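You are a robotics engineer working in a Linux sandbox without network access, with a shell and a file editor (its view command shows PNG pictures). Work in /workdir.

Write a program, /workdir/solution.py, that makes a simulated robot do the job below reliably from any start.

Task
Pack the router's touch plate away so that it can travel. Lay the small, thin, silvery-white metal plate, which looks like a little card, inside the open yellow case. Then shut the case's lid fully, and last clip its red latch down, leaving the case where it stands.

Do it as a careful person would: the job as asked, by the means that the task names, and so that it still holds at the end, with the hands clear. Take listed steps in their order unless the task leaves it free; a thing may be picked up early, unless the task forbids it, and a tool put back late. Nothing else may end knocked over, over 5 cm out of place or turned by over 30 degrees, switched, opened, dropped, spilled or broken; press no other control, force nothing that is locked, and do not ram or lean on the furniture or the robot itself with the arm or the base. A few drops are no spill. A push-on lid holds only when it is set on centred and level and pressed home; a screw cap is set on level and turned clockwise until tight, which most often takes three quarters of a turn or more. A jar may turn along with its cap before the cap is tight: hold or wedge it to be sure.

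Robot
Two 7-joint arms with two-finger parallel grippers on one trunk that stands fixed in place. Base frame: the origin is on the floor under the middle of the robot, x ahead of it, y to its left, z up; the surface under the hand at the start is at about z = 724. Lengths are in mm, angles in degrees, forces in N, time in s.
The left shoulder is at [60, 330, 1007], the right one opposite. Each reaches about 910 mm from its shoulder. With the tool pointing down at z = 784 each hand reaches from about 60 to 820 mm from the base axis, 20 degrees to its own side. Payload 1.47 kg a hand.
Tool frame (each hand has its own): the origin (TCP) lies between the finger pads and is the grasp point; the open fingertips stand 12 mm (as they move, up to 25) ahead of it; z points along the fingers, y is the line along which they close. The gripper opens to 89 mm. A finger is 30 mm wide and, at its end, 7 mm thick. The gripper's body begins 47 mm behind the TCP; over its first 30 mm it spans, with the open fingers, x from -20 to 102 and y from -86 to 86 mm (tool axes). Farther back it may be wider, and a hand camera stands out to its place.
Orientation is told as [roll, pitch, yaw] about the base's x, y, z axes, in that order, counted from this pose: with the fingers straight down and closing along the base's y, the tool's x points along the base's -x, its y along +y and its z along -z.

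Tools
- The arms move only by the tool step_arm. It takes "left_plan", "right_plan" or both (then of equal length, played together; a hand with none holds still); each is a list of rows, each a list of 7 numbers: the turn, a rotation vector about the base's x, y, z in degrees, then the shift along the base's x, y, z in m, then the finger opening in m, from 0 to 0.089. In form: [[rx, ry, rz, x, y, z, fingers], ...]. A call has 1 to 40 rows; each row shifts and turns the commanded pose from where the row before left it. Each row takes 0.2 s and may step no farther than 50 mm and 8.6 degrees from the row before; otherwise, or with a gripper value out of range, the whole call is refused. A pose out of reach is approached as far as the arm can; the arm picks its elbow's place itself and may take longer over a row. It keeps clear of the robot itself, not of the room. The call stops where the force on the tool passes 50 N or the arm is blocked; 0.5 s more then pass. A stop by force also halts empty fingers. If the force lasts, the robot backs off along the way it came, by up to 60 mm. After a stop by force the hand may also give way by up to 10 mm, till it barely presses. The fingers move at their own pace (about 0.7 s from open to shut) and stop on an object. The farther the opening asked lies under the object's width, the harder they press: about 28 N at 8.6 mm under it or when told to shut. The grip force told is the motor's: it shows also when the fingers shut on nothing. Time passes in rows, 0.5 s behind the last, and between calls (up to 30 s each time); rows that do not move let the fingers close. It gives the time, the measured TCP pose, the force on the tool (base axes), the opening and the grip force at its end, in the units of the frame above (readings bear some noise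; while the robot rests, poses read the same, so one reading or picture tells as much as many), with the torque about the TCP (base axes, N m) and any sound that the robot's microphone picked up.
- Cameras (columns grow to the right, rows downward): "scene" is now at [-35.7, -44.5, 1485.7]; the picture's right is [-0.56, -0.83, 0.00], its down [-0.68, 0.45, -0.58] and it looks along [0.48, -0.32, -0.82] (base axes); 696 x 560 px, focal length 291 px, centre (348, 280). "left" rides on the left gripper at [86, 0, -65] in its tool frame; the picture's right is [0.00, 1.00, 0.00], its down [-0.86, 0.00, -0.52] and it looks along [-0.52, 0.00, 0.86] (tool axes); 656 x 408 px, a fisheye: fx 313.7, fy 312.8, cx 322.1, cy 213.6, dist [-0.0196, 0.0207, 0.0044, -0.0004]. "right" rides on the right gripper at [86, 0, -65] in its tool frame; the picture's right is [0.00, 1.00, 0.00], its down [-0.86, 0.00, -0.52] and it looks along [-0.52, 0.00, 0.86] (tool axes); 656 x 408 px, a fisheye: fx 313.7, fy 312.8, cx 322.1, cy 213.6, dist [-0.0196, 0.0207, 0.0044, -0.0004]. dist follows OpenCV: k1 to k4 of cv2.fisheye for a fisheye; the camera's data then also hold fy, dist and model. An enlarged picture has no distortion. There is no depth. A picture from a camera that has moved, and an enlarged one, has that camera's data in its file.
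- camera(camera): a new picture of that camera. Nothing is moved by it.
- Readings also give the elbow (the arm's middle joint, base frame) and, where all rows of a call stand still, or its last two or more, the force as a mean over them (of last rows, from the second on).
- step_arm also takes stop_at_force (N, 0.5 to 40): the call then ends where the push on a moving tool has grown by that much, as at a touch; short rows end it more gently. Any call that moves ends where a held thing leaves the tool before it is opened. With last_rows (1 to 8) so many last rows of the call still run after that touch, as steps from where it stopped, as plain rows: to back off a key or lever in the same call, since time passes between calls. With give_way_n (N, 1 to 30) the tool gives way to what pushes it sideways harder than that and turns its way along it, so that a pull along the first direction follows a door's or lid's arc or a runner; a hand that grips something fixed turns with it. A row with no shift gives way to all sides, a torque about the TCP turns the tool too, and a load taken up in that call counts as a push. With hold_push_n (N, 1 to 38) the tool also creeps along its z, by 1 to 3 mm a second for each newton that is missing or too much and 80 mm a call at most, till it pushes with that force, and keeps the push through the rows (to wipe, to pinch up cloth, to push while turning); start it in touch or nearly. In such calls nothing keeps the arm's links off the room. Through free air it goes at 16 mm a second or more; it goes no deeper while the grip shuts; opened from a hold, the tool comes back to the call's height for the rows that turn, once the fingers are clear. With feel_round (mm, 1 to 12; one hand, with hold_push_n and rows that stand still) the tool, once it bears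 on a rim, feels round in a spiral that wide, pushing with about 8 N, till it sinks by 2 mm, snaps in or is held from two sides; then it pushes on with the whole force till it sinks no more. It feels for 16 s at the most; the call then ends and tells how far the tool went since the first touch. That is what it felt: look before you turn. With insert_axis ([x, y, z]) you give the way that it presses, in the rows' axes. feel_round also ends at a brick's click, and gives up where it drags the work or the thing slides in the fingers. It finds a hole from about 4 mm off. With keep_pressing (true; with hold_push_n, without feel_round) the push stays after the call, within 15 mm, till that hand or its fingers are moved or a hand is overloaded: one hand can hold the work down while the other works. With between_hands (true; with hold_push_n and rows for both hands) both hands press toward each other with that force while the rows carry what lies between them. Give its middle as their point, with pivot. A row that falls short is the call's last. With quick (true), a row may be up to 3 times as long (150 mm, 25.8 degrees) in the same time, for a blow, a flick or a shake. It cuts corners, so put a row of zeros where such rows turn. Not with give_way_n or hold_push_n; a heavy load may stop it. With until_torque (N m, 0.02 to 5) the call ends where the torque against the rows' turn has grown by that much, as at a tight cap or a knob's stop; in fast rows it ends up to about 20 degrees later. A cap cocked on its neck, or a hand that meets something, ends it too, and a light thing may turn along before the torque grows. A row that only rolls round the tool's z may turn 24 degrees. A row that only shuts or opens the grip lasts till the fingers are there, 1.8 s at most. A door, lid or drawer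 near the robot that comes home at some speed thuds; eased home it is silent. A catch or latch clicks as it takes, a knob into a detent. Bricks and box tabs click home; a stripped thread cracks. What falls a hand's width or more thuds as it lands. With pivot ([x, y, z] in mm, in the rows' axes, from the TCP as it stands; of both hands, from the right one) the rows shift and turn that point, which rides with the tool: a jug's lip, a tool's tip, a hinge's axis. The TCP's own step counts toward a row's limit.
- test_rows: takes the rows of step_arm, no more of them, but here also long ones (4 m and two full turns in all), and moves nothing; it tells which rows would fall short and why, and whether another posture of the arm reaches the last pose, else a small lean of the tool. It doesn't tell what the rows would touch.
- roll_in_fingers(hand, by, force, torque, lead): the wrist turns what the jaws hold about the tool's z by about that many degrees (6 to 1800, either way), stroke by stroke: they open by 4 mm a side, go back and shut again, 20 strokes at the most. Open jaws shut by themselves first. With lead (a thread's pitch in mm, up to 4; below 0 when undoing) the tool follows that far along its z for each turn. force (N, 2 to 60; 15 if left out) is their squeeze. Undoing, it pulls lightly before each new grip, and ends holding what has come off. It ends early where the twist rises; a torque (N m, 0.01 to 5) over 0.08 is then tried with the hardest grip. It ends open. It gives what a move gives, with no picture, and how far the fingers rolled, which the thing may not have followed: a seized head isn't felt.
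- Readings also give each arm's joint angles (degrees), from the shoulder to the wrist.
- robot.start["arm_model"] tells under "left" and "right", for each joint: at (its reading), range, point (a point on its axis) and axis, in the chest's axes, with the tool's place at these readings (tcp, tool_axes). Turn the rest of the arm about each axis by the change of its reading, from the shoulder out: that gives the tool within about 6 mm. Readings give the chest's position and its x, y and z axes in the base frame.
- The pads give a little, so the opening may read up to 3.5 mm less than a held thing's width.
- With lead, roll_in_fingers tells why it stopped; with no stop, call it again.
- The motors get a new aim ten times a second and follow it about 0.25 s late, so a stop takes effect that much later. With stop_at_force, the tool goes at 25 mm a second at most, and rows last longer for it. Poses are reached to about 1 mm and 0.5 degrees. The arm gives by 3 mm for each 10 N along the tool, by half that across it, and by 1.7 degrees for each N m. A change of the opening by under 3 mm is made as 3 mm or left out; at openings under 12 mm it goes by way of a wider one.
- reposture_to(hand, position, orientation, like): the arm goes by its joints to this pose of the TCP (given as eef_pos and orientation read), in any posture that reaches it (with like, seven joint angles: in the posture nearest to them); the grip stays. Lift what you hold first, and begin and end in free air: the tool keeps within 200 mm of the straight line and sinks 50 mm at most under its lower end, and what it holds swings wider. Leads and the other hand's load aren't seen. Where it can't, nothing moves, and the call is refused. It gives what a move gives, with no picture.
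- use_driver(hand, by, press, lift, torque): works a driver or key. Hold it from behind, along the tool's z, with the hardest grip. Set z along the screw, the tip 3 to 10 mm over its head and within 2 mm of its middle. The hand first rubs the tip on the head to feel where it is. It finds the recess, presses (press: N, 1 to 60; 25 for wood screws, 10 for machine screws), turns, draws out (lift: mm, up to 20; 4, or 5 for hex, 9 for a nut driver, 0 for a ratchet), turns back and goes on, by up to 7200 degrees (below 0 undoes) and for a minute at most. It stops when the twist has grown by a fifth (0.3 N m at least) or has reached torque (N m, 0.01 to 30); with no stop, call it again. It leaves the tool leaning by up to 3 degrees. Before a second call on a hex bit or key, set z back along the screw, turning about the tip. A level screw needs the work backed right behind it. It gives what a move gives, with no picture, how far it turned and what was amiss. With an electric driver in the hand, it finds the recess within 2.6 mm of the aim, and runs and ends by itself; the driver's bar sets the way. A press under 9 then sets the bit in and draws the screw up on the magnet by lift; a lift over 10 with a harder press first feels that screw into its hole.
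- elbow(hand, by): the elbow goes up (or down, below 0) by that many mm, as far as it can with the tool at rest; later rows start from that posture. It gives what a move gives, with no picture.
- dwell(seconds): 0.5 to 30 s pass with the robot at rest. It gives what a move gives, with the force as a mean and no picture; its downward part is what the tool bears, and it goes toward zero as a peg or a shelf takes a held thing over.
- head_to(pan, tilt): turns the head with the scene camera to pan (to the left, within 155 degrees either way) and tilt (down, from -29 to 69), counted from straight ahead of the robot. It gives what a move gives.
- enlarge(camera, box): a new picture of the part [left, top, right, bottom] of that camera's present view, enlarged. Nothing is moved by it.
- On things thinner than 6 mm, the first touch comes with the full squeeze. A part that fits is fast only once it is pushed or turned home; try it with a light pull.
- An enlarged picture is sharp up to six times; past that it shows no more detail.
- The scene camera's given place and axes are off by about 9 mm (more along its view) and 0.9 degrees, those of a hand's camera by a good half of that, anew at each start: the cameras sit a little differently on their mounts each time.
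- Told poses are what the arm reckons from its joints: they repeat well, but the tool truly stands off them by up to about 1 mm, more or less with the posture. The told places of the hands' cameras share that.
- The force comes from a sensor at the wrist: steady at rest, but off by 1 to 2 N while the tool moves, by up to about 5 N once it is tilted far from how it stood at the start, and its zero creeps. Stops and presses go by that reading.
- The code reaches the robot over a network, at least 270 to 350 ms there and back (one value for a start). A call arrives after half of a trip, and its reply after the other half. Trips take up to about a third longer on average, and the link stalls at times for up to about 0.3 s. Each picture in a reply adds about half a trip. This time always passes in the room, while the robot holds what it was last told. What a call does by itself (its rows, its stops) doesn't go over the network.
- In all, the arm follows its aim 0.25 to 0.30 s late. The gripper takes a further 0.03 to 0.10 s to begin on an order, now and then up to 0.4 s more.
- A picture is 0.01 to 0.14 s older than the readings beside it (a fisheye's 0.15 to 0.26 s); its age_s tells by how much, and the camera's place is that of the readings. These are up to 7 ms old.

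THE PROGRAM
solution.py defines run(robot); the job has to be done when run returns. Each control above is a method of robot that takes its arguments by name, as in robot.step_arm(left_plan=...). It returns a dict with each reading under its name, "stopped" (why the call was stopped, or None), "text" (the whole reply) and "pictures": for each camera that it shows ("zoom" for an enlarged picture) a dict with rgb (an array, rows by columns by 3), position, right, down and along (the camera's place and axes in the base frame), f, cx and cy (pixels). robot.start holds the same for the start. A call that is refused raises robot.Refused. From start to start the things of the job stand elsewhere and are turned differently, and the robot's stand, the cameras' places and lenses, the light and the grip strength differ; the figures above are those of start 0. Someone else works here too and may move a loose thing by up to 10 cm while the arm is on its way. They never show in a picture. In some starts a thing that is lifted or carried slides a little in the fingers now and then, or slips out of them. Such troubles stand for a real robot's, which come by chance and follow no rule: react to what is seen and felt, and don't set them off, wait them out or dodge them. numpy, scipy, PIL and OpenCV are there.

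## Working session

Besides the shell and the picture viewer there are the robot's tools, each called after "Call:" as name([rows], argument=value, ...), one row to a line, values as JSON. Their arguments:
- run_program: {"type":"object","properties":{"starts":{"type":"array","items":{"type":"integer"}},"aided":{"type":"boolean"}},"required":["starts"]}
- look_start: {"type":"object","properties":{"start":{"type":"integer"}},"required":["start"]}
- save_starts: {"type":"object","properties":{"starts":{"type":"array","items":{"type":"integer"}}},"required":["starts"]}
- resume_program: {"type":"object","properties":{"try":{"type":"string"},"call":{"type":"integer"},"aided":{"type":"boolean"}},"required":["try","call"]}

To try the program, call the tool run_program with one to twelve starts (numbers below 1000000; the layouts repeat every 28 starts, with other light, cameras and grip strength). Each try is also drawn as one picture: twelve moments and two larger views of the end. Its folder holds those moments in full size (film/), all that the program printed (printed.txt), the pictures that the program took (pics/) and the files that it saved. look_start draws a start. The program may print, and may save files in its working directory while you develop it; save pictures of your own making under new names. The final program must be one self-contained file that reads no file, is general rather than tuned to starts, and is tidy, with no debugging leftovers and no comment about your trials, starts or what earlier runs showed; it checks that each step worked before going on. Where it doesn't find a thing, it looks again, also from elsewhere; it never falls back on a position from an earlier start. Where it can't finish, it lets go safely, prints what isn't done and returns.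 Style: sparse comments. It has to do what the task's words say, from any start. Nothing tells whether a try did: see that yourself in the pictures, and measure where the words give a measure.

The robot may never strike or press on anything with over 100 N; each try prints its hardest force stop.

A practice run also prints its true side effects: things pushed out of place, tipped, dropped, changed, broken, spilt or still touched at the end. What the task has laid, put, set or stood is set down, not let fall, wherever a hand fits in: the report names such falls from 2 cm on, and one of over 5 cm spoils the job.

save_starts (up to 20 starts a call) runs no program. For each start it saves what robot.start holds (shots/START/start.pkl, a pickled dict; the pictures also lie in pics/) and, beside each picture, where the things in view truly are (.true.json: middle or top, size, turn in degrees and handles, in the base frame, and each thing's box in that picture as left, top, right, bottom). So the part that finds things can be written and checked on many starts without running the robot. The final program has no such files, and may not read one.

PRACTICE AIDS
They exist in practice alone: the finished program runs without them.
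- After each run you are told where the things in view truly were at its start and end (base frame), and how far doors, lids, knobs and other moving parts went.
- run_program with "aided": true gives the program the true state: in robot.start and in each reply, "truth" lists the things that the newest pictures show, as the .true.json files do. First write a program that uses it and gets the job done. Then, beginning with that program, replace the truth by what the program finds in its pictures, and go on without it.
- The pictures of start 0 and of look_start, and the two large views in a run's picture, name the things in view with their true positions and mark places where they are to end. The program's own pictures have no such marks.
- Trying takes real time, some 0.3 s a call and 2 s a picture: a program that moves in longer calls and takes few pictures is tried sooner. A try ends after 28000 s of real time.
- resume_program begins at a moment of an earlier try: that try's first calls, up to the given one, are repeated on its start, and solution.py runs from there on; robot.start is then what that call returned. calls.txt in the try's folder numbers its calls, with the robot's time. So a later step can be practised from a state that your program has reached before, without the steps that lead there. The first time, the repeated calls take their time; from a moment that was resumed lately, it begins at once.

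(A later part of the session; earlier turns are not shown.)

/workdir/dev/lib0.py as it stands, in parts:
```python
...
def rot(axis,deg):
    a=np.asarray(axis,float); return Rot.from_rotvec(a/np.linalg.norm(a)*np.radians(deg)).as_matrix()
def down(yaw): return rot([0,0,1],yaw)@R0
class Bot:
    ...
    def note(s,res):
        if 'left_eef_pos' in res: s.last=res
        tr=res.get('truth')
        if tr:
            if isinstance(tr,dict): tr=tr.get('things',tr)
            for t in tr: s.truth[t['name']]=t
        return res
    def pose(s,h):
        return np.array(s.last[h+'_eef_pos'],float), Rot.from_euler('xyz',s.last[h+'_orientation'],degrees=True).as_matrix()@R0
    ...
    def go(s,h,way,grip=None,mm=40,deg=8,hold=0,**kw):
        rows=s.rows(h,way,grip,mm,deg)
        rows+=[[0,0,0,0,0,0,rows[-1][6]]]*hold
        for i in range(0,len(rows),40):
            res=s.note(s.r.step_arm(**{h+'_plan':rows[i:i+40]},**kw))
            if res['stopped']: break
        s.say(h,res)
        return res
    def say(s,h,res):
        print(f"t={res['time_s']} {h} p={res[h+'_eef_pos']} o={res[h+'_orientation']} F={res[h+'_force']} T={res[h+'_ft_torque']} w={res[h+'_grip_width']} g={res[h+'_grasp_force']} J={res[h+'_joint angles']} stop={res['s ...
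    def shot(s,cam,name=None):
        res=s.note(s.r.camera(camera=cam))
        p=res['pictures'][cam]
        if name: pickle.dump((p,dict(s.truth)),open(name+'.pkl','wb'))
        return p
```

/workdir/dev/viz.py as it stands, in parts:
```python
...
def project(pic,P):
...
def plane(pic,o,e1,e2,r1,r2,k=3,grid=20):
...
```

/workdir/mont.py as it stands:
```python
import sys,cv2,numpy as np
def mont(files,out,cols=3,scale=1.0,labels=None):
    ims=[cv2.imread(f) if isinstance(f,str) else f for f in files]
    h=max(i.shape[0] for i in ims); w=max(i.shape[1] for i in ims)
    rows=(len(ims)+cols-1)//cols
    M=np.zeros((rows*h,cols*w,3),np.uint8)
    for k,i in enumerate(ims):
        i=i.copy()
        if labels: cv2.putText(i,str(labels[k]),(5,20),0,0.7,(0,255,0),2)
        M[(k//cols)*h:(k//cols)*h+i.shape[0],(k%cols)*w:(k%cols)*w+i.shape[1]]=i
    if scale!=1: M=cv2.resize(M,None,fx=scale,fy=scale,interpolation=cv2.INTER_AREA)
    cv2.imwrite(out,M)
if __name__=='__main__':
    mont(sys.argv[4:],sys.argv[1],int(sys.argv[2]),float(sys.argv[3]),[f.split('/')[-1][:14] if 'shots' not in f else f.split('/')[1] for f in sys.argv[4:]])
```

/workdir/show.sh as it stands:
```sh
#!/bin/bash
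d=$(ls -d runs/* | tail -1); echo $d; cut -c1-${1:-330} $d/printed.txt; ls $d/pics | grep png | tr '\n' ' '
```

```bash
cd /workdir && ./show.sh 125 | head -42; cat $(ls -d runs/* | tail -1)/calls.txt | tail -3
```

```text
runs/010_start0
t=112.8 left p=[286.3, -206.0, 785.0] o=[0.1, -15.1, -23.3] F=[0.1, 0.1, 0.1] T=[-0.01, 0.01, 0.0] w=0.0 g=23.0 J=[70.7, 30.0
t=115.6 right p=[496.5, -297.0, 1006.6] o=[-0.1, -15.0, 156.1] F=[-0.1, 0.2, 0.0] T=[-0.05, 0.01, 0.0] w=44.8 g=0.1 J=[29.7, 
t=119.7 right p=[424.6, -263.8, 855.0] o=[-0.1, -15.1, 156.1] F=[0.2, 0.2, -0.1] T=[-0.03, 0.04, 0.0] w=44.8 g=0.0 J=[31.7, 0
t=121.4 right p=[424.5, -263.8, 854.9] o=[0.0, -14.7, 156.1] F=[0.0, -0.1, 0.0] T=[0.2, 0.13, 0.03] w=13.6 g=28.2 J=[31.8, 0.
   lid -0.0 latch 5.7 case [395.0, -251.0, 755.0] 156.0 0 [0.0, -0.1, 0.0] []
t=123.9 left p=[293.4, -209.5, 784.6] o=[0.1, -15.1, -23.3] F=[0.3, 0.2, -0.1] T=[-0.04, 0.03, -0.01] w=0.0 g=22.4 J=[69.8, 3
   lid -0.0 latch 5.7 case [395.0, -251.0, 755.0] 156.0 0 [-0.6, 0.1, 0.4] []
t=125.4 left p=[294.3, -210.0, 784.5] o=[0.1, -15.1, -23.3] F=[0.3, 0.0, -0.3] T=[-0.01, 0.03, 0.0] w=0.0 g=22.9 J=[69.8, 31.
   lid 0.0 latch 5.7 case [395.0, -251.0, 756.0] 156.0 0 [0.0, 0.2, 0.1] []
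t=126.9 left p=[295.2, -210.5, 784.5] o=[0.1, -15.1, -23.3] F=[0.1, 0.1, -0.3] T=[-0.02, -0.01, 0.0] w=0.0 g=22.6 J=[69.7, 31
   lid 0.0 latch 5.7 case [395.0, -251.0, 755.0] 156.0 0 [0.1, 0.3, 0.1] []
t=128.3 left p=[296.6, -210.4, 784.4] o=[0.1, -15.1, -23.3] F=[-0.2, 0.0, 0.0] T=[-0.01, -0.03, 0.01] w=0.0 g=23.0 J=[69.5, 3
   lid 0.0 latch 5.7 case [395.0, -251.0, 755.0] 156.0 0 [-0.6, 0.1, 0.2] []
t=129.8 left p=[297.3, -211.0, 784.7] o=[0.1, -15.1, -23.3] F=[-0.9, 0.2, 0.3] T=[-0.01, -0.02, 0.0] w=0.0 g=23.0 J=[69.4, 31
   lid -0.0 latch 5.7 case [396.0, -251.0, 756.0] 156.0 0 [0.5, -0.3, 0.2] []
t=131.3 left p=[297.6, -211.3, 784.7] o=[0.1, -15.0, -23.3] F=[-1.9, 1.1, -0.1] T=[0.02, 0.01, 0.0] w=0.0 g=21.6 J=[69.3, 31.
   lid -0.0 latch 5.6 case [396.0, -252.0, 756.0] 156.0 0 [1.5, -0.9, -0.1] []
t=132.8 left p=[298.3, -212.1, 784.8] o=[0.2, -14.9, -23.3] F=[-3.1, 2.1, 0.6] T=[0.06, 0.03, 0.03] w=0.0 g=22.0 J=[69.3, 31.
   lid -0.0 latch 5.4 case [396.0, -252.0, 756.0] 156.0 0 [2.8, -1.5, -0.1] []
t=134.3 left p=[298.8, -212.2, 784.7] o=[0.1, -14.9, -23.3] F=[-3.5, 1.9, 0.2] T=[0.05, 0.05, 0.01] w=0.0 g=22.1 J=[69.1, 31.
   lid -0.0 latch 5.4 case [397.0, -252.0, 756.0] 156.0 0 [3.4, -1.6, 0.0] []
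t=135.7 left p=[299.0, -212.2, 784.7] o=[0.1, -14.9, -23.4] F=[-3.9, 2.1, 0.5] T=[0.05, 0.05, 0.02] w=0.0 g=21.5 J=[69.1, 31.
   lid -0.0 latch 5.3 case [397.0, -252.0, 756.0] 156.0 0 [3.0, -1.9, -0.1] []
t=137.2 left p=[299.8, -212.7, 784.5] o=[0.2, -14.8, -23.4] F=[-4.5, 2.8, 0.6] T=[0.04, 0.04, 0.03] w=0.0 g=21.9 J=[69.0, 31.
   lid -0.0 latch 5.3 case [398.0, -253.0, 756.0] 156.0 0 [4.1, -2.2, 0.0] []
t=138.7 left p=[300.2, -213.0, 784.5] o=[0.2, -14.8, -23.4] F=[-5.0, 3.6, 0.9] T=[0.04, 0.03, 0.02] w=0.0 g=22.1 J=[68.9, 31.
   lid -0.0 latch 5.2 case [398.0, -253.0, 756.0] 156.0 0 [4.4, -2.7, -0.2] []
t=140.2 left p=[300.3, -213.1, 784.5] o=[0.2, -14.7, -23.4] F=[-5.2, 3.4, 0.0] T=[0.05, 0.07, 0.03] w=0.0 g=21.7 J=[68.8, 31.
   lid -0.0 latch 5.2 case [398.0, -253.0, 756.0] 156.0 0 [4.5, -2.7, -0.1] []
t=141.7 left p=[300.7, -213.6, 784.3] o=[0.2, -14.8, -23.4] F=[-6.0, 4.2, 1.5] T=[0.06, 0.01, 0.04] w=0.0 g=22.1 J=[68.8, 32.
   lid -0.0 latch 5.1 case [399.0, -253.0, 756.0] 156.0 1 [5.0, -3.3, -0.3] []
t=143.1 left p=[301.3, -213.7, 784.3] o=[0.3, -14.6, -23.5] F=[-6.6, 3.7, 0.2] T=[0.03, 0.04, 0.02] w=0.0 g=21.8 J=[68.6, 32.
   lid -0.0 latch 5.1 case [399.0, -253.0, 756.0] 156.0 1 [5.4, -3.4, -0.2] []
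t=144.6 left p=[301.7, -214.2, 784.2] o=[0.4, -14.6, -23.5] F=[-7.0, 5.1, 1.0] T=[0.06, 0.04, 0.04] w=0.0 g=21.8 J=[68.6, 32.
   lid -0.0 latch 5.0 case [400.0, -254.0, 757.0] 156.0 1 [6.2, -3.9, -0.2] []
t=146.1 left p=[301.9, -214.3, 784.0] o=[0.3, -14.6, -23.6] F=[-7.6, 4.7, 1.0] T=[0.05, 0.07, 0.02] w=0.0 g=22.0 J=[68.5, 32.
   lid -0.0 latch 4.9 case [400.0, -254.0, 757.0] 156.0 1 [6.3, -4.2, -0.2] []
t=147.6 left p=[303.0, -214.9, 784.0] o=[0.3, -14.5, -23.6] F=[-8.3, 5.3, 1.5] T=[0.06, 0.06, 0.03] w=0.0 g=21.8 J=[68.4, 32.
   lid -0.0 latch 4.9 case [401.0, -254.0, 757.0] 156.0 1 [6.8, -4.5, 0.0] []
t=149.1 left p=[303.5, -215.2, 784.0] o=[0.4, -14.5, -23.6] F=[-8.8, 5.7, 1.7] T=[0.06, 0.06, 0.04] w=0.0 g=21.8 J=[68.3, 32.
   lid -0.0 latch 4.8 case [401.0, -254.0, 757.0] 156.0 2 [7.1, -4.6, 0.3] []
93 152.9 s camera
94 154.3 s step_arm
95 154.7 s camera
```

```bash
cd /workdir && cat > dev/e5.py <<'E'
def run(robot):
    b=Bot(robot)
    T=b.truth
    C=np.array([399,-253,724.]); yaw=156
    u=rot([0,0,1],yaw)@[1,0,0]; v=np.cross([0,0,1],u); Z=np.array([0,0,1.])
    L=C+79.5*u+75*Z
    b.grip['left']=0
    def st(): print('   lid',T['tool case lid']['now'],'latch',T['red case latch']['now'],'case',T['yellow tool case']['centre'],T['yellow tool case']['yaw'],T['yellow tool case']['tilt'],b.last['right_force'],[l for l in b.last['text'].split('\n') if 'sound' in l or 'click' in l])
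    p,R=b.pose('left')
    Q=rot(v,-15)@down(yaw)
    G=C-75*u+38*Z-Q@np.array([-15,0,22])
    b.go('right',[(G+Z*250-u*40,Q)],grip=50)
    b.go('right',[(G-u*15,Q)],mm=25)
    b.go('right',[(G+u*2,Q)],mm=2,stop_at_force=3);st()
    b.shot('left'); b.shot('right')
    for k in range(16):
        r=b.note(robot.step_arm(left_plan=[[0,0,0,*(float(x) for x in -u*(0.0015)),0]]+[[0,0,0,0,0,0,0]]*2)); b.say('left',r); st()
        if T['red case latch']['now']<1: print(r['text']); print(r.keys()); break
    b.shot('left'); b.shot('right')
    b.go('left',[(p+u*30,R)]);st()
    b.shot('left')
E
cat dev/lib0.py dev/kin0.py dev/e5.py > solution.py
```

```text
(no output)
```

Call:
resume_program(try="runs/009_start0", call=65, aided=true)

```text
start 0: the program ran to its end; ended at 149 s after 25 calls; force stops 0; side effects: none; picture: runs/011_start0/film.png
truly, at the start (base frame, mm): aluminium touch plate middle [392.0, -34.0, 725.0], turned 38.0 degrees; yellow case top [394.0, -252.0, 728.0], turned 157.0 degrees; tool case lid middle [512.0, -302.0, 853.0], turned to 105.0 degrees (shut 0.0, open 105.0); red case latch middle [519.0, -304.0, 956.0], turned to 80.0 degrees (shut 0.0, open 80.0); blast gate middle [447.0, -760.0, 1152.0], slid to 0.0 (shut 0.0, open 68.0); control box plug middle [600.0, 0.0, 774.0], turned 180.0 degrees; orange-ringed surfacing router bit middle [495.0, 110.0, 755.0], turned 180.0 degrees; yellow tool case middle [391.0, -251.0, 755.0], turned 157.0 degrees; green-ringed dovetail router bit middle [495.0, 140.0, 757.0], turned 180.0 degrees; stick battery middle [565.0, 115.0, 770.0], turned -90.0 degrees
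truly, at the end (base frame, mm): tool case lid middle [397.0, -252.0, 820.0], turned to -0.0 degrees (shut 0.0, open 105.0); yellow tool case middle [394.0, -251.0, 755.0], turned 156.0 degrees; pencil middle [510.0, -476.0, 728.0], turned 180.0 degrees; control box plug middle [600.0, 0.0, 774.0], turned -180.0 degrees; oil brush middle [790.0, -175.0, 732.0], turned -90.0 degrees; oil dish middle [820.0, -345.0, 739.0], turned 180.0 degrees; router plug middle [686.0, 0.0, 774.0], turned 180.0 degrees; orange-ringed surfacing router bit middle [495.0, 110.0, 755.0], turned 180.0 degrees; green-ringed dovetail router bit middle [495.0, 140.0, 757.0], turned 180.0 degrees; stick battery middle [565.0, 115.0, 770.0], turned -90.0 degrees; blue-ringed ball router bit middle [495.0, 170.0, 760.0], turned 180.0 degrees; beech bit block middle [495.0, 170.0, 739.0], turned 180.0 degrees; pliers handle middle [902.0, -206.0, 729.0], turned to 0.0 degrees (shut -14.0, open 8.0)
truly, parts that move: tool case lid turns from 0 (shut) to 105 (open) degrees: 105 at the start, -0 to 105 on the way, -0 at the end; red case latch turns from 0 (shut) to 80 (open) degrees: 80 at the start, 3.7 to 80 on the way, 5.7 at the end; blast gate slides from 0 (shut) to 68 (open) mm: 0 at the start, 0 to 0 on the way, 0 at the end; pliers handle turns from -14 (shut) to 8 (open) degrees: 0 at the start, 0 to 0 on the way, 0 at the end; extractor switch slides from 0 (shut) to 30 (open) mm: -0 at the start, -0 to -0 on the way, -0 at the end
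.7] F=[-9.8, 6.1, 3.4] T=[0.08, 0.16, 0.03] w=0.0 g=22.1 J=[68.7, 32.3, -0.5, 107.7, -19.6, 31.3, -119.3] stop=None []
   lid -0.0 latch 4.6 case [399.0, -255.0, 756.0] 157.0 0 [9.5, -4.8, -2.6] []
t=135.5 left p=[302.1, -215.7, 784.4] o=[0.3, -14.4, -23.8] F=[-11.1, 6.6, 4.1] T=[0.08, 0.2, 0.02] w=0.0 g=22.1 J=[68.5, 32.4, -0.4, 107.5, -19.6, 31.4, -119.5] stop=None []
   lid -0.0 latch 4.5 case [399.0, -255.0, 756.0] 157.0 0 [10.4, -5.5, -2.7] []
t=136.9 left p=[303.0, -216.7, 784.5] o=[0.3, -14.4, -23.8] F=[-12.5, 8.0, 4.6] T=[0.06, 0.18, 0.03] w=0.0 g=22.0 J=[68.4, 32.6, -0.3, 107.1, -19.5, 31.6, -119.7] stop=None []
   lid -0.0 latch 4.3 case [400.0, -256.0, 756.0] 157.0 0 [11.6, -6.3, -2.5] []
t=138.4 left p=[303.5, -217.0, 784.5] o=[0.3, -14.3, -23.8] F=[-13.5, 8.3, 5.0] T=[0.05, 0.2, 0.02] w=0.0 g=21.9 J=[68.2, 32.7, -0.2, 107.0, -19.4, 31.7, -119.9] stop=None []
   lid -0.0 latch 4.2 case [401.0, -256.0, 756.0] 157.0 0 [12.4, -6.5, -2.6] []
t=139.9 left p=[304.2, -217.7, 784.5] o=[0.3, -14.2, -23.8] F=[-14.6, 8.9, 5.4] T=[0.11, 0.22, 0.04] w=0.0 g=22.0 J=[68.1, 32.8, -0.1, 106.7, -19.3, 31.9, -120.0] stop=None []
   lid -0.0 latch 4.1 case [401.0, -257.0, 756.0] 157.0 1 [13.5, -7.2, -2.6] []
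t=141.4 left p=[304.5, -218.0, 784.6] o=[0.3, -14.1, -23.8] F=[-14.8, 9.1, 4.1] T=[0.09, 0.25, 0.04] w=0.0 g=21.8 J=[68.0, 32.9, 0.0, 106.5, -19.2, 32.0, -120.2] stop=None []
   lid -0.0 latch 4.1 case [402.0, -257.0, 756.0] 157.0 1 [13.9, -7.6, -2.6] []
t=142.9 left p=[305.4, -218.5, 784.4] o=[0.3, -14.0, -23.9] F=[-16.3, 9.4, 4.7] T=[0.12, 0.28, 0.03] w=0.0 g=21.8 J=[67.8, 33.1, 0.2, 106.2, -19.1, 32.2, -120.5] stop=None []
   lid -0.0 latch 3.9 case [402.0, -257.0, 756.0] 157.0 1 [15.0, -8.1, -2.6] []
t=144.3 left p=[305.9, -218.9, 784.2] o=[0.3, -14.0, -23.9] F=[-16.9, 10.0, 4.8] T=[0.14, 0.31, 0.04] w=0.0 g=22.2 J=[67.7, 33.2, 0.3, 106.0, -19.0, 32.3, -120.6] stop=None []
   lid -0.0 latch 3.8 case [403.0, -258.0, 757.0] 157.0 1 [16.1, -8.8, -2.5] []
t=145.8 left p=[306.8, -219.8, 784.4] o=[0.4, -13.9, -24.0] F=[-18.5, 11.2, 5.5] T=[0.13, 0.26, 0.06] w=0.0 g=21.7 J=[67.6, 33.4, 0.3, 105.7, -18.9, 32.5, -120.8] stop=None []
   lid -0.0 latch 3.7 case [404.0, -258.0, 757.0] 157.0 1 [17.4, -9.4, -2.3] []
t=148.3 left p=[282.9, -199.7, 785.1] o=[-0.3, -16.2, -22.7] F=[-1.1, -0.1, -0.6] T=[-0.01, -0.15, 0.02] w=0.0 g=22.8 J=[73.3, 28.7, -4.1, 114.2, -21.2, 27.4, -114.9] stop=None []
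   lid -0.0 latch 5.7 case [394.0, -251.0, 755.0] 156.0 0 [0.2, 0.2, -0.1] []
```

```bash
cd /workdir && ./show.sh 125 | head -32; cat $(ls -d runs/* | tail -1)/calls.txt | tail -3
```

```text
runs/011_start0
t=114.6 right p=[521.4, -308.9, 1030.8] o=[0.0, -14.7, 156.2] F=[0.2, 0.2, -0.3] T=[-0.04, 0.05, 0.0] w=50.0 g=0.1 J=[28.1, 9
t=118.4 right p=[500.6, -297.0, 777.7] o=[0.2, -15.0, 155.7] F=[0.1, 0.2, 0.0] T=[-0.03, 0.02, 0.01] w=50.0 g=0.1 J=[28.4, 24
t=121.1 right p=[485.2, -290.7, 780.3] o=[-0.3, -14.9, 156.3] F=[2.3, -0.6, -0.4] T=[-0.07, 0.01, 0.01] w=50.0 g=0.0 J=[29.6,
   lid -0.0 latch 5.7 case [395.0, -251.0, 755.0] 156.0 0 [2.3, -0.6, -0.4] []
t=123.7 left p=[297.3, -211.3, 784.4] o=[0.1, -14.9, -23.4] F=[-3.8, 1.4, 0.4] T=[0.06, 0.03, 0.02] w=0.0 g=21.6 J=[69.5, 31.
   lid -0.0 latch 5.4 case [395.0, -251.0, 755.0] 156.0 0 [2.9, -1.0, 0.2] []
t=125.1 left p=[297.8, -211.7, 784.7] o=[0.1, -14.8, -23.4] F=[-4.6, 2.3, 0.9] T=[0.06, 0.07, 0.02] w=0.0 g=21.7 J=[69.4, 31.
   lid -0.0 latch 5.3 case [396.0, -252.0, 755.0] 156.0 0 [3.8, -1.5, -0.3] []
t=126.6 left p=[298.4, -212.8, 784.5] o=[0.2, -14.8, -23.4] F=[-5.5, 3.3, 1.3] T=[0.07, 0.09, 0.02] w=0.0 g=21.9 J=[69.3, 31.
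   lid -0.0 latch 5.1 case [396.0, -253.0, 755.0] 156.0 0 [5.2, -2.4, -1.0] []
t=128.1 left p=[298.9, -213.1, 784.5] o=[0.2, -14.7, -23.5] F=[-6.5, 3.5, 1.5] T=[0.07, 0.1, 0.02] w=0.0 g=21.6 J=[69.1, 31.8
   lid -0.0 latch 5.0 case [397.0, -253.0, 755.0] 156.0 0 [5.9, -2.7, -1.5] []
t=129.6 left p=[299.6, -213.9, 784.6] o=[0.2, -14.7, -23.6] F=[-7.4, 4.3, 1.9] T=[0.07, 0.1, 0.03] w=0.0 g=22.0 J=[69.0, 31.9
   lid -0.0 latch 4.9 case [397.0, -254.0, 755.0] 156.0 0 [6.9, -3.6, -2.0] []
t=131.0 left p=[300.5, -214.4, 784.7] o=[0.2, -14.6, -23.7] F=[-8.7, 4.8, 2.3] T=[0.06, 0.12, 0.03] w=0.0 g=21.9 J=[68.8, 32.
   lid -0.0 latch 4.8 case [398.0, -254.0, 756.0] 156.0 0 [8.2, -4.0, -2.6] []
t=132.5 left p=[300.9, -214.8, 784.7] o=[0.2, -14.6, -23.7] F=[-9.3, 5.3, 2.8] T=[0.07, 0.11, 0.03] w=0.0 g=22.0 J=[68.8, 32.
   lid -0.0 latch 4.7 case [398.0, -254.0, 756.0] 157.0 0 [8.6, -4.4, -2.6] []
t=134.0 left p=[301.2, -215.4, 784.6] o=[0.3, -14.5, -23.7] F=[-9.8, 6.1, 3.4] T=[0.08, 0.16, 0.03] w=0.0 g=22.1 J=[68.7, 32.
   lid -0.0 latch 4.6 case [399.0, -255.0, 756.0] 157.0 0 [9.5, -4.8, -2.6] []
t=135.5 left p=[302.1, -215.7, 784.4] o=[0.3, -14.4, -23.8] F=[-11.1, 6.6, 4.1] T=[0.08, 0.2, 0.02] w=0.0 g=22.1 J=[68.5, 32.
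   lid -0.0 latch 4.5 case [399.0, -255.0, 756.0] 157.0 0 [10.4, -5.5, -2.7] []
t=136.9 left p=[303.0, -216.7, 784.5] o=[0.3, -14.4, -23.8] F=[-12.5, 8.0, 4.6] T=[0.06, 0.18, 0.03] w=0.0 g=22.0 J=[68.4, 32
   lid -0.0 latch 4.3 case [400.0, -256.0, 756.0] 157.0 0 [11.6, -6.3, -2.5] []
t=138.4 left p=[303.5, -217.0, 784.5] o=[0.3, -14.3, -23.8] F=[-13.5, 8.3, 5.0] T=[0.05, 0.2, 0.02] w=0.0 g=21.9 J=[68.2, 32.
   lid -0.0 latch 4.2 case [401.0, -256.0, 756.0] 157.0 0 [12.4, -6.5, -2.6] []
t=139.9 left p=[304.2, -217.7, 784.5] o=[0.3, -14.2, -23.8] F=[-14.6, 8.9, 5.4] T=[0.11, 0.22, 0.04] w=0.0 g=22.0 J=[68.1, 32
   lid -0.0 latch 4.1 case [401.0, -257.0, 756.0] 157.0 1 [13.5, -7.2, -2.6] []
t=141.4 left p=[304.5, -218.0, 784.6] o=[0.3, -14.1, -23.8] F=[-14.8, 9.1, 4.1] T=[0.09, 0.25, 0.04] w=0.0 g=21.8 J=[68.0, 32
   lid -0.0 latch 4.1 case [402.0, -257.0, 756.0] 157.0 1 [13.9, -7.6, -2.6] []
t=142.9 left p=[305.4, -218.5, 784.4] o=[0.3, -14.0, -23.9] F=[-16.3, 9.4, 4.7] T=[0.12, 0.28, 0.03] w=0.0 g=21.8 J=[67.8, 33
88 146.7 s camera
89 148.3 s step_arm
90 148.7 s camera
```

```bash
cd /workdir && tail -7 runs/011_start0/calls.txt; cat > dev/e5.py <<'E'
def run(robot):
    b=Bot(robot)
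    T=b.truth
    C=np.array([399,-253,724.]); yaw=156
    u=rot([0,0,1],yaw)@[1,0,0]; v=np.cross([0,0,1],u); Z=np.array([0,0,1.])
    b.grip['left']=0;b.grip['right']=50
    def st(): print('   lid',T['tool case lid']['now'],'latch',T['red case latch']['now'],'case',T['yellow tool case']['centre'],T['yellow tool case']['yaw'],T['yellow tool case']['tilt'],b.last['right_force'],[l for l in b.last['text'].split('\n') if 'sound' in l or 'click' in l])
    p,R=b.pose('left')
    b.note(robot.enlarge(camera='left',box=[240,130,400,290]))
    for k in range(14):
        r=b.note(robot.step_arm(left_plan=[[0,0,0,*(float(x) for x in -u*(0.001)),0]]+[[0,0,0,0,0,0,0]]*2,right_plan=[[0,0,0,*(float(x) for x in u*(0.001)),0.05]]+[[0,0,0,0,0,0,0.05]]*2)); b.say('left',r); st()
        if T['red case latch']['now']<1 or r['stopped']: print(r['text']); print(r.keys()); break
    b.shot('left'); b.shot('right')
    b.note(robot.enlarge(camera='left',box=[240,130,400,290]))
    b.go('left',[(p+u*40+Z*20,R)]);st()
    b.shot('left')
    b.note(robot.enlarge(camera='left',box=[240,130,400,290]))
E
cat dev/lib0.py dev/kin0.py dev/e5.py > solution.py
```

```text
84 142.9 s step_arm
85 144.3 s step_arm
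86 145.8 s step_arm
87 146.2 s camera
88 146.7 s camera
89 148.3 s step_arm
90 148.7 s camera
```

Call:
resume_program(try="runs/011_start0", call=88, aided=true)

```text
start 0: the program ran to its end; ended at 156 s after 10 calls; force stops 0; side effects: none; picture: runs/012_start0/film.png
truly, at the start (base frame, mm): aluminium touch plate middle [392.0, -34.0, 725.0], turned 38.0 degrees; yellow case top [394.0, -252.0, 728.0], turned 157.0 degrees; tool case lid middle [512.0, -302.0, 853.0], turned to 105.0 degrees (shut 0.0, open 105.0); red case latch middle [519.0, -304.0, 956.0], turned to 80.0 degrees (shut 0.0, open 80.0); blast gate middle [447.0, -760.0, 1152.0], slid to 0.0 (shut 0.0, open 68.0); control box plug middle [600.0, 0.0, 774.0], turned 180.0 degrees; orange-ringed surfacing router bit middle [495.0, 110.0, 755.0], turned 180.0 degrees; yellow tool case middle [391.0, -251.0, 755.0], turned 157.0 degrees; green-ringed dovetail router bit middle [495.0, 140.0, 757.0], turned 180.0 degrees; stick battery middle [565.0, 115.0, 770.0], turned -90.0 degrees
truly, at the end (base frame, mm): tool case lid middle [393.0, -251.0, 820.0], turned to -0.0 degrees (shut 0.0, open 105.0); red case latch middle [318.0, -218.0, 778.0], turned to -0.0 degrees (shut 0.0, open 80.0); yellow tool case middle [391.0, -250.0, 755.0], turned 156.0 degrees; pencil middle [510.0, -476.0, 728.0], turned 180.0 degrees; control box plug middle [600.0, 0.0, 774.0], turned -180.0 degrees; oil brush middle [790.0, -175.0, 732.0], turned -90.0 degrees; oil dish middle [820.0, -345.0, 739.0], turned 180.0 degrees; router plug middle [686.0, 0.0, 774.0], turned 180.0 degrees; orange-ringed surfacing router bit middle [495.0, 110.0, 755.0], turned 180.0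 degrees; green-ringed dovetail router bit middle [495.0, 140.0, 757.0], turned 180.0 degrees; stick battery middle [565.0, 115.0, 770.0], turned -90.0 degrees; extractor switch middle [288.0, -645.0, 665.0], slid to -0.0 (shut 0.0, open 30.0); blue-ringed ball router bit middle [495.0, 170.0, 760.0], turned 180.0 degrees; pliers handle middle [902.0, -206.0, 729.0], turned to 0.0 degrees (shut -14.0, open 8.0); beech bit block middle [495.0, 170.0, 739.0], turned 180.0 degrees
truly, parts that move: tool case lid turns from 0 (shut) to 105 (open) degrees: 105 at the start, -0 to 105 on the way, -0 at the end; red case latch turns from 0 (shut) to 80 (open) degrees: 80 at the start, -0 to 80 on the way, -0 at the end; blast gate slides from 0 (shut) to 68 (open) mm: 0 at the start, 0 to 0 on the way, 0 at the end; pliers handle turns from -14 (shut) to 8 (open) degrees: 0 at the start, 0 to 0 on the way, 0 at the end; extractor switch slides from 0 (shut) to 30 (open) mm: -0 at the start, -0 to -0 on the way, -0 at the end
] o=[0.4, -13.8, -24.0] F=[-19.7, 11.5, 5.6] T=[0.13, 0.27, 0.05] w=0.0 g=21.9 J=[67.5, 33.4, 0.4, 105.6, -18.9, 32.6, -121.0] stop=None []
   lid -0.0 latch 3.6 case [404.0, -259.0, 757.0] 157.0 1 [18.8, -9.9, -2.3] []
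t=150.4 left p=[306.8, -219.7, 784.4] o=[0.4, -13.8, -24.0] F=[-20.0, 11.5, 5.6] T=[0.15, 0.25, 0.06] w=0.0 g=22.2 J=[67.5, 33.4, 0.5, 105.6, -18.8, 32.6, -121.0] stop=None []
   lid -0.0 latch 3.5 case [404.0, -259.0, 757.0] 157.0 1 [19.6, -10.1, -2.1] []
t=151.9 left p=[308.5, -220.7, 783.8] o=[0.4, -13.8, -24.0] F=[-19.3, 11.0, 4.8] T=[0.18, 0.27, 0.06] w=0.0 g=22.7 J=[67.4, 33.7, 0.5, 105.2, -18.8, 32.7, -121.1] stop=None []
   lid -0.0 latch -0.0 case [403.0, -258.0, 758.0] 157.0 2 [20.4, -10.8, -1.3] ['heard: click']
time_s: 151.9
left_eef_pos: [308.5, -220.7, 783.8]
left_orientation: [0.4, -13.8, -24.0]
left_force: [-19.3, 11.0, 4.8]
left_mean force: [-19.17, 11.1, 4.87]
left_ft_torque: [0.18, 0.27, 0.06]
left_grip_width: 0.0
left_grasp_force: 22.7
left_joint angles: [67.4, 33.7, 0.5, 105.2, -18.8, 32.7, -121.1]
left_elbow: [139.1, 140.1, 1221.9]
right_eef_pos: [493.0, -296.5, 785.5]
right_orientation: [-0.5, -13.0, 156.7]
right_force: [20.4, -10.8, -1.3]
right_mean force: [20.32, -10.83, -1.38]
right_ft_torque: [-0.27, -0.34, 0.47]
right_grip_width: 50.4
right_grasp_force: 0.4
right_joint angles: [29.7, 20.8, -28.6, 124.3, 20.3, 51.1, 10.4]
right_elbow: [199.8, -278.9, 1265.0]
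left joints allow a turn about the tool's z of: [70.0, -340.0]
right joints allow a turn about the tool's z of: [180.0, -200.0]
chest position: [-0.1, 0.0, 1007.0]
chest axes: [[1.0, 0.0, 0.0], [0.0, 1.0, 0.0], [0.0, 0.0, 1.0]]
head pan, tilt: [-33.9, 54.6]
heard: click
dict_keys(['stopped', 'text', 'time_s', 'left_eef_pos', 'left_orientation', 'left_force', 'left_mean force', 'left_ft_torque', 'left_grip_width', 'left_grasp_force', 'left_joint angles', 'left_elbow', 'right_eef_pos', 'right_orientation', 'right_force', 'right_mean force', 'right_ft_torque', 'right_grip_width', 'right_grasp_force', 'right_joint angles', 'right_elbow', "left joints allow a turn about the tool's z of", "right joints allow a turn about the tool's z of", 'chest position', 'chest axes', 'head pan, tilt', 'heard', 'truth', 'pictures'])
t=154.9 left p=[284.1, -204.5, 805.2] o=[0.1, -15.1, -23.3] F=[0.2, -0.1, 0.0] T=[0.02, 0.04, 0.0] w=0.0 g=23.0 J=[71.4, 27.2, -2.0, 112.1, -19.4, 31.7, -117.8] stop=None []
   lid -0.0 latch -0.0 case [391.0, -250.0, 755.0] 156.0 0 [0.2, 0.1, 0.0] []
```

```bash
cd /workdir && ./show.sh 125 | head -12; cat $(ls -d runs/* | tail -1)/calls.txt | tail -3
```

```text
runs/012_start0
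t=148.9 left p=[306.9, -219.8, 784.5] o=[0.4, -13.8, -24.0] F=[-19.7, 11.5, 5.6] T=[0.13, 0.27, 0.05] w=0.0 g=21.9 J=[67.5, 3
   lid -0.0 latch 3.6 case [404.0, -259.0, 757.0] 157.0 1 [18.8, -9.9, -2.3] []
t=150.4 left p=[306.8, -219.7, 784.4] o=[0.4, -13.8, -24.0] F=[-20.0, 11.5, 5.6] T=[0.15, 0.25, 0.06] w=0.0 g=22.2 J=[67.5, 3
   lid -0.0 latch 3.5 case [404.0, -259.0, 757.0] 157.0 1 [19.6, -10.1, -2.1] []
t=151.9 left p=[308.5, -220.7, 783.8] o=[0.4, -13.8, -24.0] F=[-19.3, 11.0, 4.8] T=[0.18, 0.27, 0.06] w=0.0 g=22.7 J=[67.4, 3
   lid -0.0 latch -0.0 case [403.0, -258.0, 758.0] 157.0 2 [20.4, -10.8, -1.3] ['heard: click']
time_s: 151.9
left_eef_pos: [308.5, -220.7, 783.8]
left_orientation: [0.4, -13.8, -24.0]
left_force: [-19.3, 11.0, 4.8]
left_mean force: [-19.17, 11.1, 4.87]
96 154.9 s step_arm
97 155.3 s camera
98 155.9 s enlarge
```

Call:
save_starts(starts=[28,29,30,31,32,33,34,35,36,37,38,39,40,41,42,43,44,45,46,47])

```text
shots/28: start.pkl, pics/000_scene.true.json, pics/000_right.true.json, pics/000_left.true.json
shots/29: start.pkl, pics/000_scene.true.json, pics/000_right.true.json, pics/000_left.true.json
shots/30: start.pkl, pics/000_scene.true.json, pics/000_right.true.json, pics/000_left.true.json
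shots/31: start.pkl, pics/000_scene.true.json, pics/000_right.true.json, pics/000_left.true.json
shots/32: start.pkl, pics/000_scene.true.json, pics/000_right.true.json, pics/000_left.true.json
shots/33: start.pkl, pics/000_scene.true.json, pics/000_right.true.json, pics/000_left.true.json
shots/34: start.pkl, pics/000_scene.true.json, pics/000_right.true.json, pics/000_left.true.json
shots/35: start.pkl, pics/000_scene.true.json, pics/000_right.true.json, pics/000_left.true.json
shots/36: start.pkl, pics/000_scene.true.json, pics/000_right.true.json, pics/000_left.true.json
shots/37: start.pkl, pics/000_scene.true.json, pics/000_right.true.json, pics/000_left.true.json
shots/38: start.pkl, pics/000_scene.true.json, pics/000_right.true.json, pics/000_left.true.json
shots/39: start.pkl, pics/000_scene.true.json, pics/000_right.true.json, pics/000_left.true.json
shots/40: start.pkl, pics/000_scene.true.json, pics/000_right.true.json, pics/000_left.true.json
shots/41: start.pkl, pics/000_scene.true.json, pics/000_right.true.json, pics/000_left.true.json
shots/42: start.pkl, pics/000_scene.true.json, pics/000_right.true.json, pics/000_left.true.json
shots/43: start.pkl, pics/000_scene.true.json, pics/000_right.true.json, pics/000_left.true.json
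shots/44: start.pkl, pics/000_scene.true.json, pics/000_right.true.json, pics/000_left.true.json
shots/45: start.pkl, pics/000_scene.true.json, pics/000_right.true.json, pics/000_left.true.json
shots/46: start.pkl, pics/000_scene.true.json, pics/000_right.true.json, pics/000_left.true.json
shots/47: start.pkl, pics/000_scene.true.json, pics/000_right.true.json, pics/000_left.true.json
```

Call:
save_starts(starts=[48,49,50,51,52,53,54,55,56,57,58,59,60,61,62,63,64,65,66,67])

```text
shots/48: start.pkl, pics/000_scene.true.json, pics/000_right.true.json, pics/000_left.true.json
shots/49: start.pkl, pics/000_scene.true.json, pics/000_right.true.json, pics/000_left.true.json
shots/50: start.pkl, pics/000_scene.true.json, pics/000_right.true.json, pics/000_left.true.json
shots/51: start.pkl, pics/000_scene.true.json, pics/000_right.true.json, pics/000_left.true.json
shots/52: start.pkl, pics/000_scene.true.json, pics/000_right.true.json, pics/000_left.true.json
shots/53: start.pkl, pics/000_scene.true.json, pics/000_right.true.json, pics/000_left.true.json
shots/54: start.pkl, pics/000_scene.true.json, pics/000_right.true.json, pics/000_left.true.json
shots/55: start.pkl, pics/000_scene.true.json, pics/000_right.true.json, pics/000_left.true.json
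shots/56: start.pkl, pics/000_scene.true.json, pics/000_right.true.json, pics/000_left.true.json
shots/57: start.pkl, pics/000_scene.true.json, pics/000_right.true.json, pics/000_left.true.json
shots/58: start.pkl, pics/000_scene.true.json, pics/000_right.true.json, pics/000_left.true.json
shots/59: start.pkl, pics/000_scene.true.json, pics/000_right.true.json, pics/000_left.true.json
shots/60: start.pkl, pics/000_scene.true.json, pics/000_right.true.json, pics/000_left.true.json
shots/61: start.pkl, pics/000_scene.true.json, pics/000_right.true.json, pics/000_left.true.json
shots/62: start.pkl, pics/000_scene.true.json, pics/000_right.true.json, pics/000_left.true.json
shots/63: start.pkl, pics/000_scene.true.json, pics/000_right.true.json, pics/000_left.true.json
shots/64: start.pkl, pics/000_scene.true.json, pics/000_right.true.json, pics/000_left.true.json
shots/65: start.pkl, pics/000_scene.true.json, pics/000_right.true.json, pics/000_left.true.json
shots/66: start.pkl, pics/000_scene.true.json, pics/000_right.true.json, pics/000_left.true.json
shots/67: start.pkl, pics/000_scene.true.json, pics/000_right.true.json, pics/000_left.true.json
```

```bash
cd /workdir && cat >> dev/viz.py <<'E'
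def shot(s):
    st=pickle.load(open(f'/workdir/shots/{s}/start.pkl','rb')); th={}
    for c in ['scene','left','right']:
        for t in json.load(open(f'/workdir/shots/{s}/pics/000_{c}.true.json'))['things']: th[t['name']]=t
    return st,th
E
python3 - <<'E'
import sys; sys.path.insert(0,'dev')
from viz import *
from mont import mont
ims=[];lab=[]
for s in range(0,56):
    st,th=shot(s); P=np.array(th['aluminium touch plate']['centre'],float)
    for c in ('left','right','scene'):
        ims.append(plane(st['pictures'][c],P+[0,0,2],np.array([0,-1.,0]),np.array([1.,0,0]),(-65,65),(-65,65),k=1,grid=0)); lab.append(f'{s}{c[0]}')
mont(ims,'tmp/a.png',15,1,lab)
import collections
for s in (0,28,56,1,29,57,9,37,65):
    st,th=shot(s); print(s,th['aluminium touch plate']['centre'],th['aluminium touch plate']['yaw'],th['yellow case'],st['left_eef_pos'],st['pictures']['left']['f'],st['pictures']['left']['rgb'].shape)
E
```

```text
0 [392.0, -34.0, 725.0] 38.0 {'name': 'yellow case', 'top': [394.0, -252.0, 728.0], 'size': [144.0, 114.0], 'yaw': 157.0} [385.6, -68.0, 1133.1] 313.7 (408, 656, 3)
28 [392.0, -34.0, 725.0] 38.0 {'name': 'yellow case', 'top': [394.0, -252.0, 728.0], 'size': [144.0, 114.0], 'yaw': 157.0} [463.2, -1.0, 1111.9] 313.7 (408, 656, 3)
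56 [392.0, -34.0, 725.0] 38.0 {'name': 'yellow case', 'top': [394.0, -252.0, 728.0], 'size': [144.0, 114.0], 'yaw': 157.0} [319.9, -6.7, 1187.9] 313.7 (408, 656, 3)
1 [322.0, -146.0, 725.0] -107.0 {'name': 'yellow case', 'top': [399.0, -3.0, 728.0], 'size': [144.0, 114.0], 'yaw': -58.0} [344.6, 185.9, 1136.8] 313.7 (408, 656, 3)
29 [322.0, -146.0, 725.0] -107.0 {'name': 'yellow case', 'top': [399.0, -3.0, 728.0], 'size': [144.0, 114.0], 'yaw': -58.0} [355.7, 163.1, 1202.5] 313.7 (408, 656, 3)
57 [322.0, -146.0, 725.0] -107.0 {'name': 'yellow case', 'top': [399.0, -3.0, 728.0], 'size': [144.0, 114.0], 'yaw': -58.0} [336.8, 199.9, 1168.6] 313.7 (408, 656, 3)
9 [233.0, -246.0, 725.0] -179.0 {'name': 'yellow case', 'top': [593.0, -303.0, 728.0], 'size': [144.0, 114.0], 'yaw': 90.0} [319.4, -16.5, 1193.5] 313.7 (408, 656, 3)
37 [233.0, -246.0, 725.0] -179.0 {'name': 'yellow case', 'top': [593.0, -303.0, 728.0], 'size': [144.0, 114.0], 'yaw': 90.0} [390.4, -22.8, 1121.8] 313.7 (408, 656, 3)
65 [233.0, -246.0, 725.0] -179.0 {'name': 'yellow case', 'top': [593.0, -303.0, 728.0], 'size': [144.0, 114.0], 'yaw': 90.0} [384.0, -75.7, 1133.3] 313.7 (408, 656, 3)
```

View /workdir/tmp/a.png

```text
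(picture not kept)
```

```bash
cd /workdir && ls dev runs && python3 - <<'E'
import sys; sys.path.insert(0,'dev')
from viz import *
from mont import mont
ims=[];lab=[]
for s,c in ((17,'left'),(46,'left'),(7,'left'),(39,'scene'),(28,'left'),(45,'right')):
    st,th=shot(s); p=st['pictures'][c]; rgb=cv2.GaussianBlur(p['rgb'],(0,0),0.7)
    hsv=cv2.cvtColor(rgb,cv2.COLOR_RGB2HSV)
    C=np.array(th['yellow case']['top'],float); uv=project(p,C).astype(int)
    print(s,c,rgb[uv[1],uv[0]],hsv[uv[1],uv[0]])
    y=(hsv[...,0]>=15)&(hsv[...,0]<=33)
    o=np.zeros_like(rgb); o[y&(hsv[...,1]>115)]=(255,0,0); o[y&(hsv[...,1]>150)]=(0,255,0); o[y&(hsv[...,1]>185)]=(255,255,255); o[hsv[...,2]<45]=(0,0,90)
    ims+=[p['rgb'][:408,:656,::-1],o[:408,:656]]; lab+=[s,'']
mont(ims,'tmp/a.png',4,0.75,lab)
E
```

```text
dev:
e1.py
e2.py
e3.py
e4.py
e5.py
kin0.py
lib0.py
t1.py
viz.py

runs:
003_start0
004_start0
005_start0
006_start0
007_start0
008_start0
009_start0
010_start0
011_start0
012_start0
17 left [255 205  52] [ 23 203 255]
46 left [254 222  60] [ 25 195 254]
7 left [142 102  22] [ 20 215 142]
39 scene [164 149  60] [ 26 162 164]
28 left [133 102  24] [ 21 209 133]
45 right [184 138  43] [ 20 195 184]
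```

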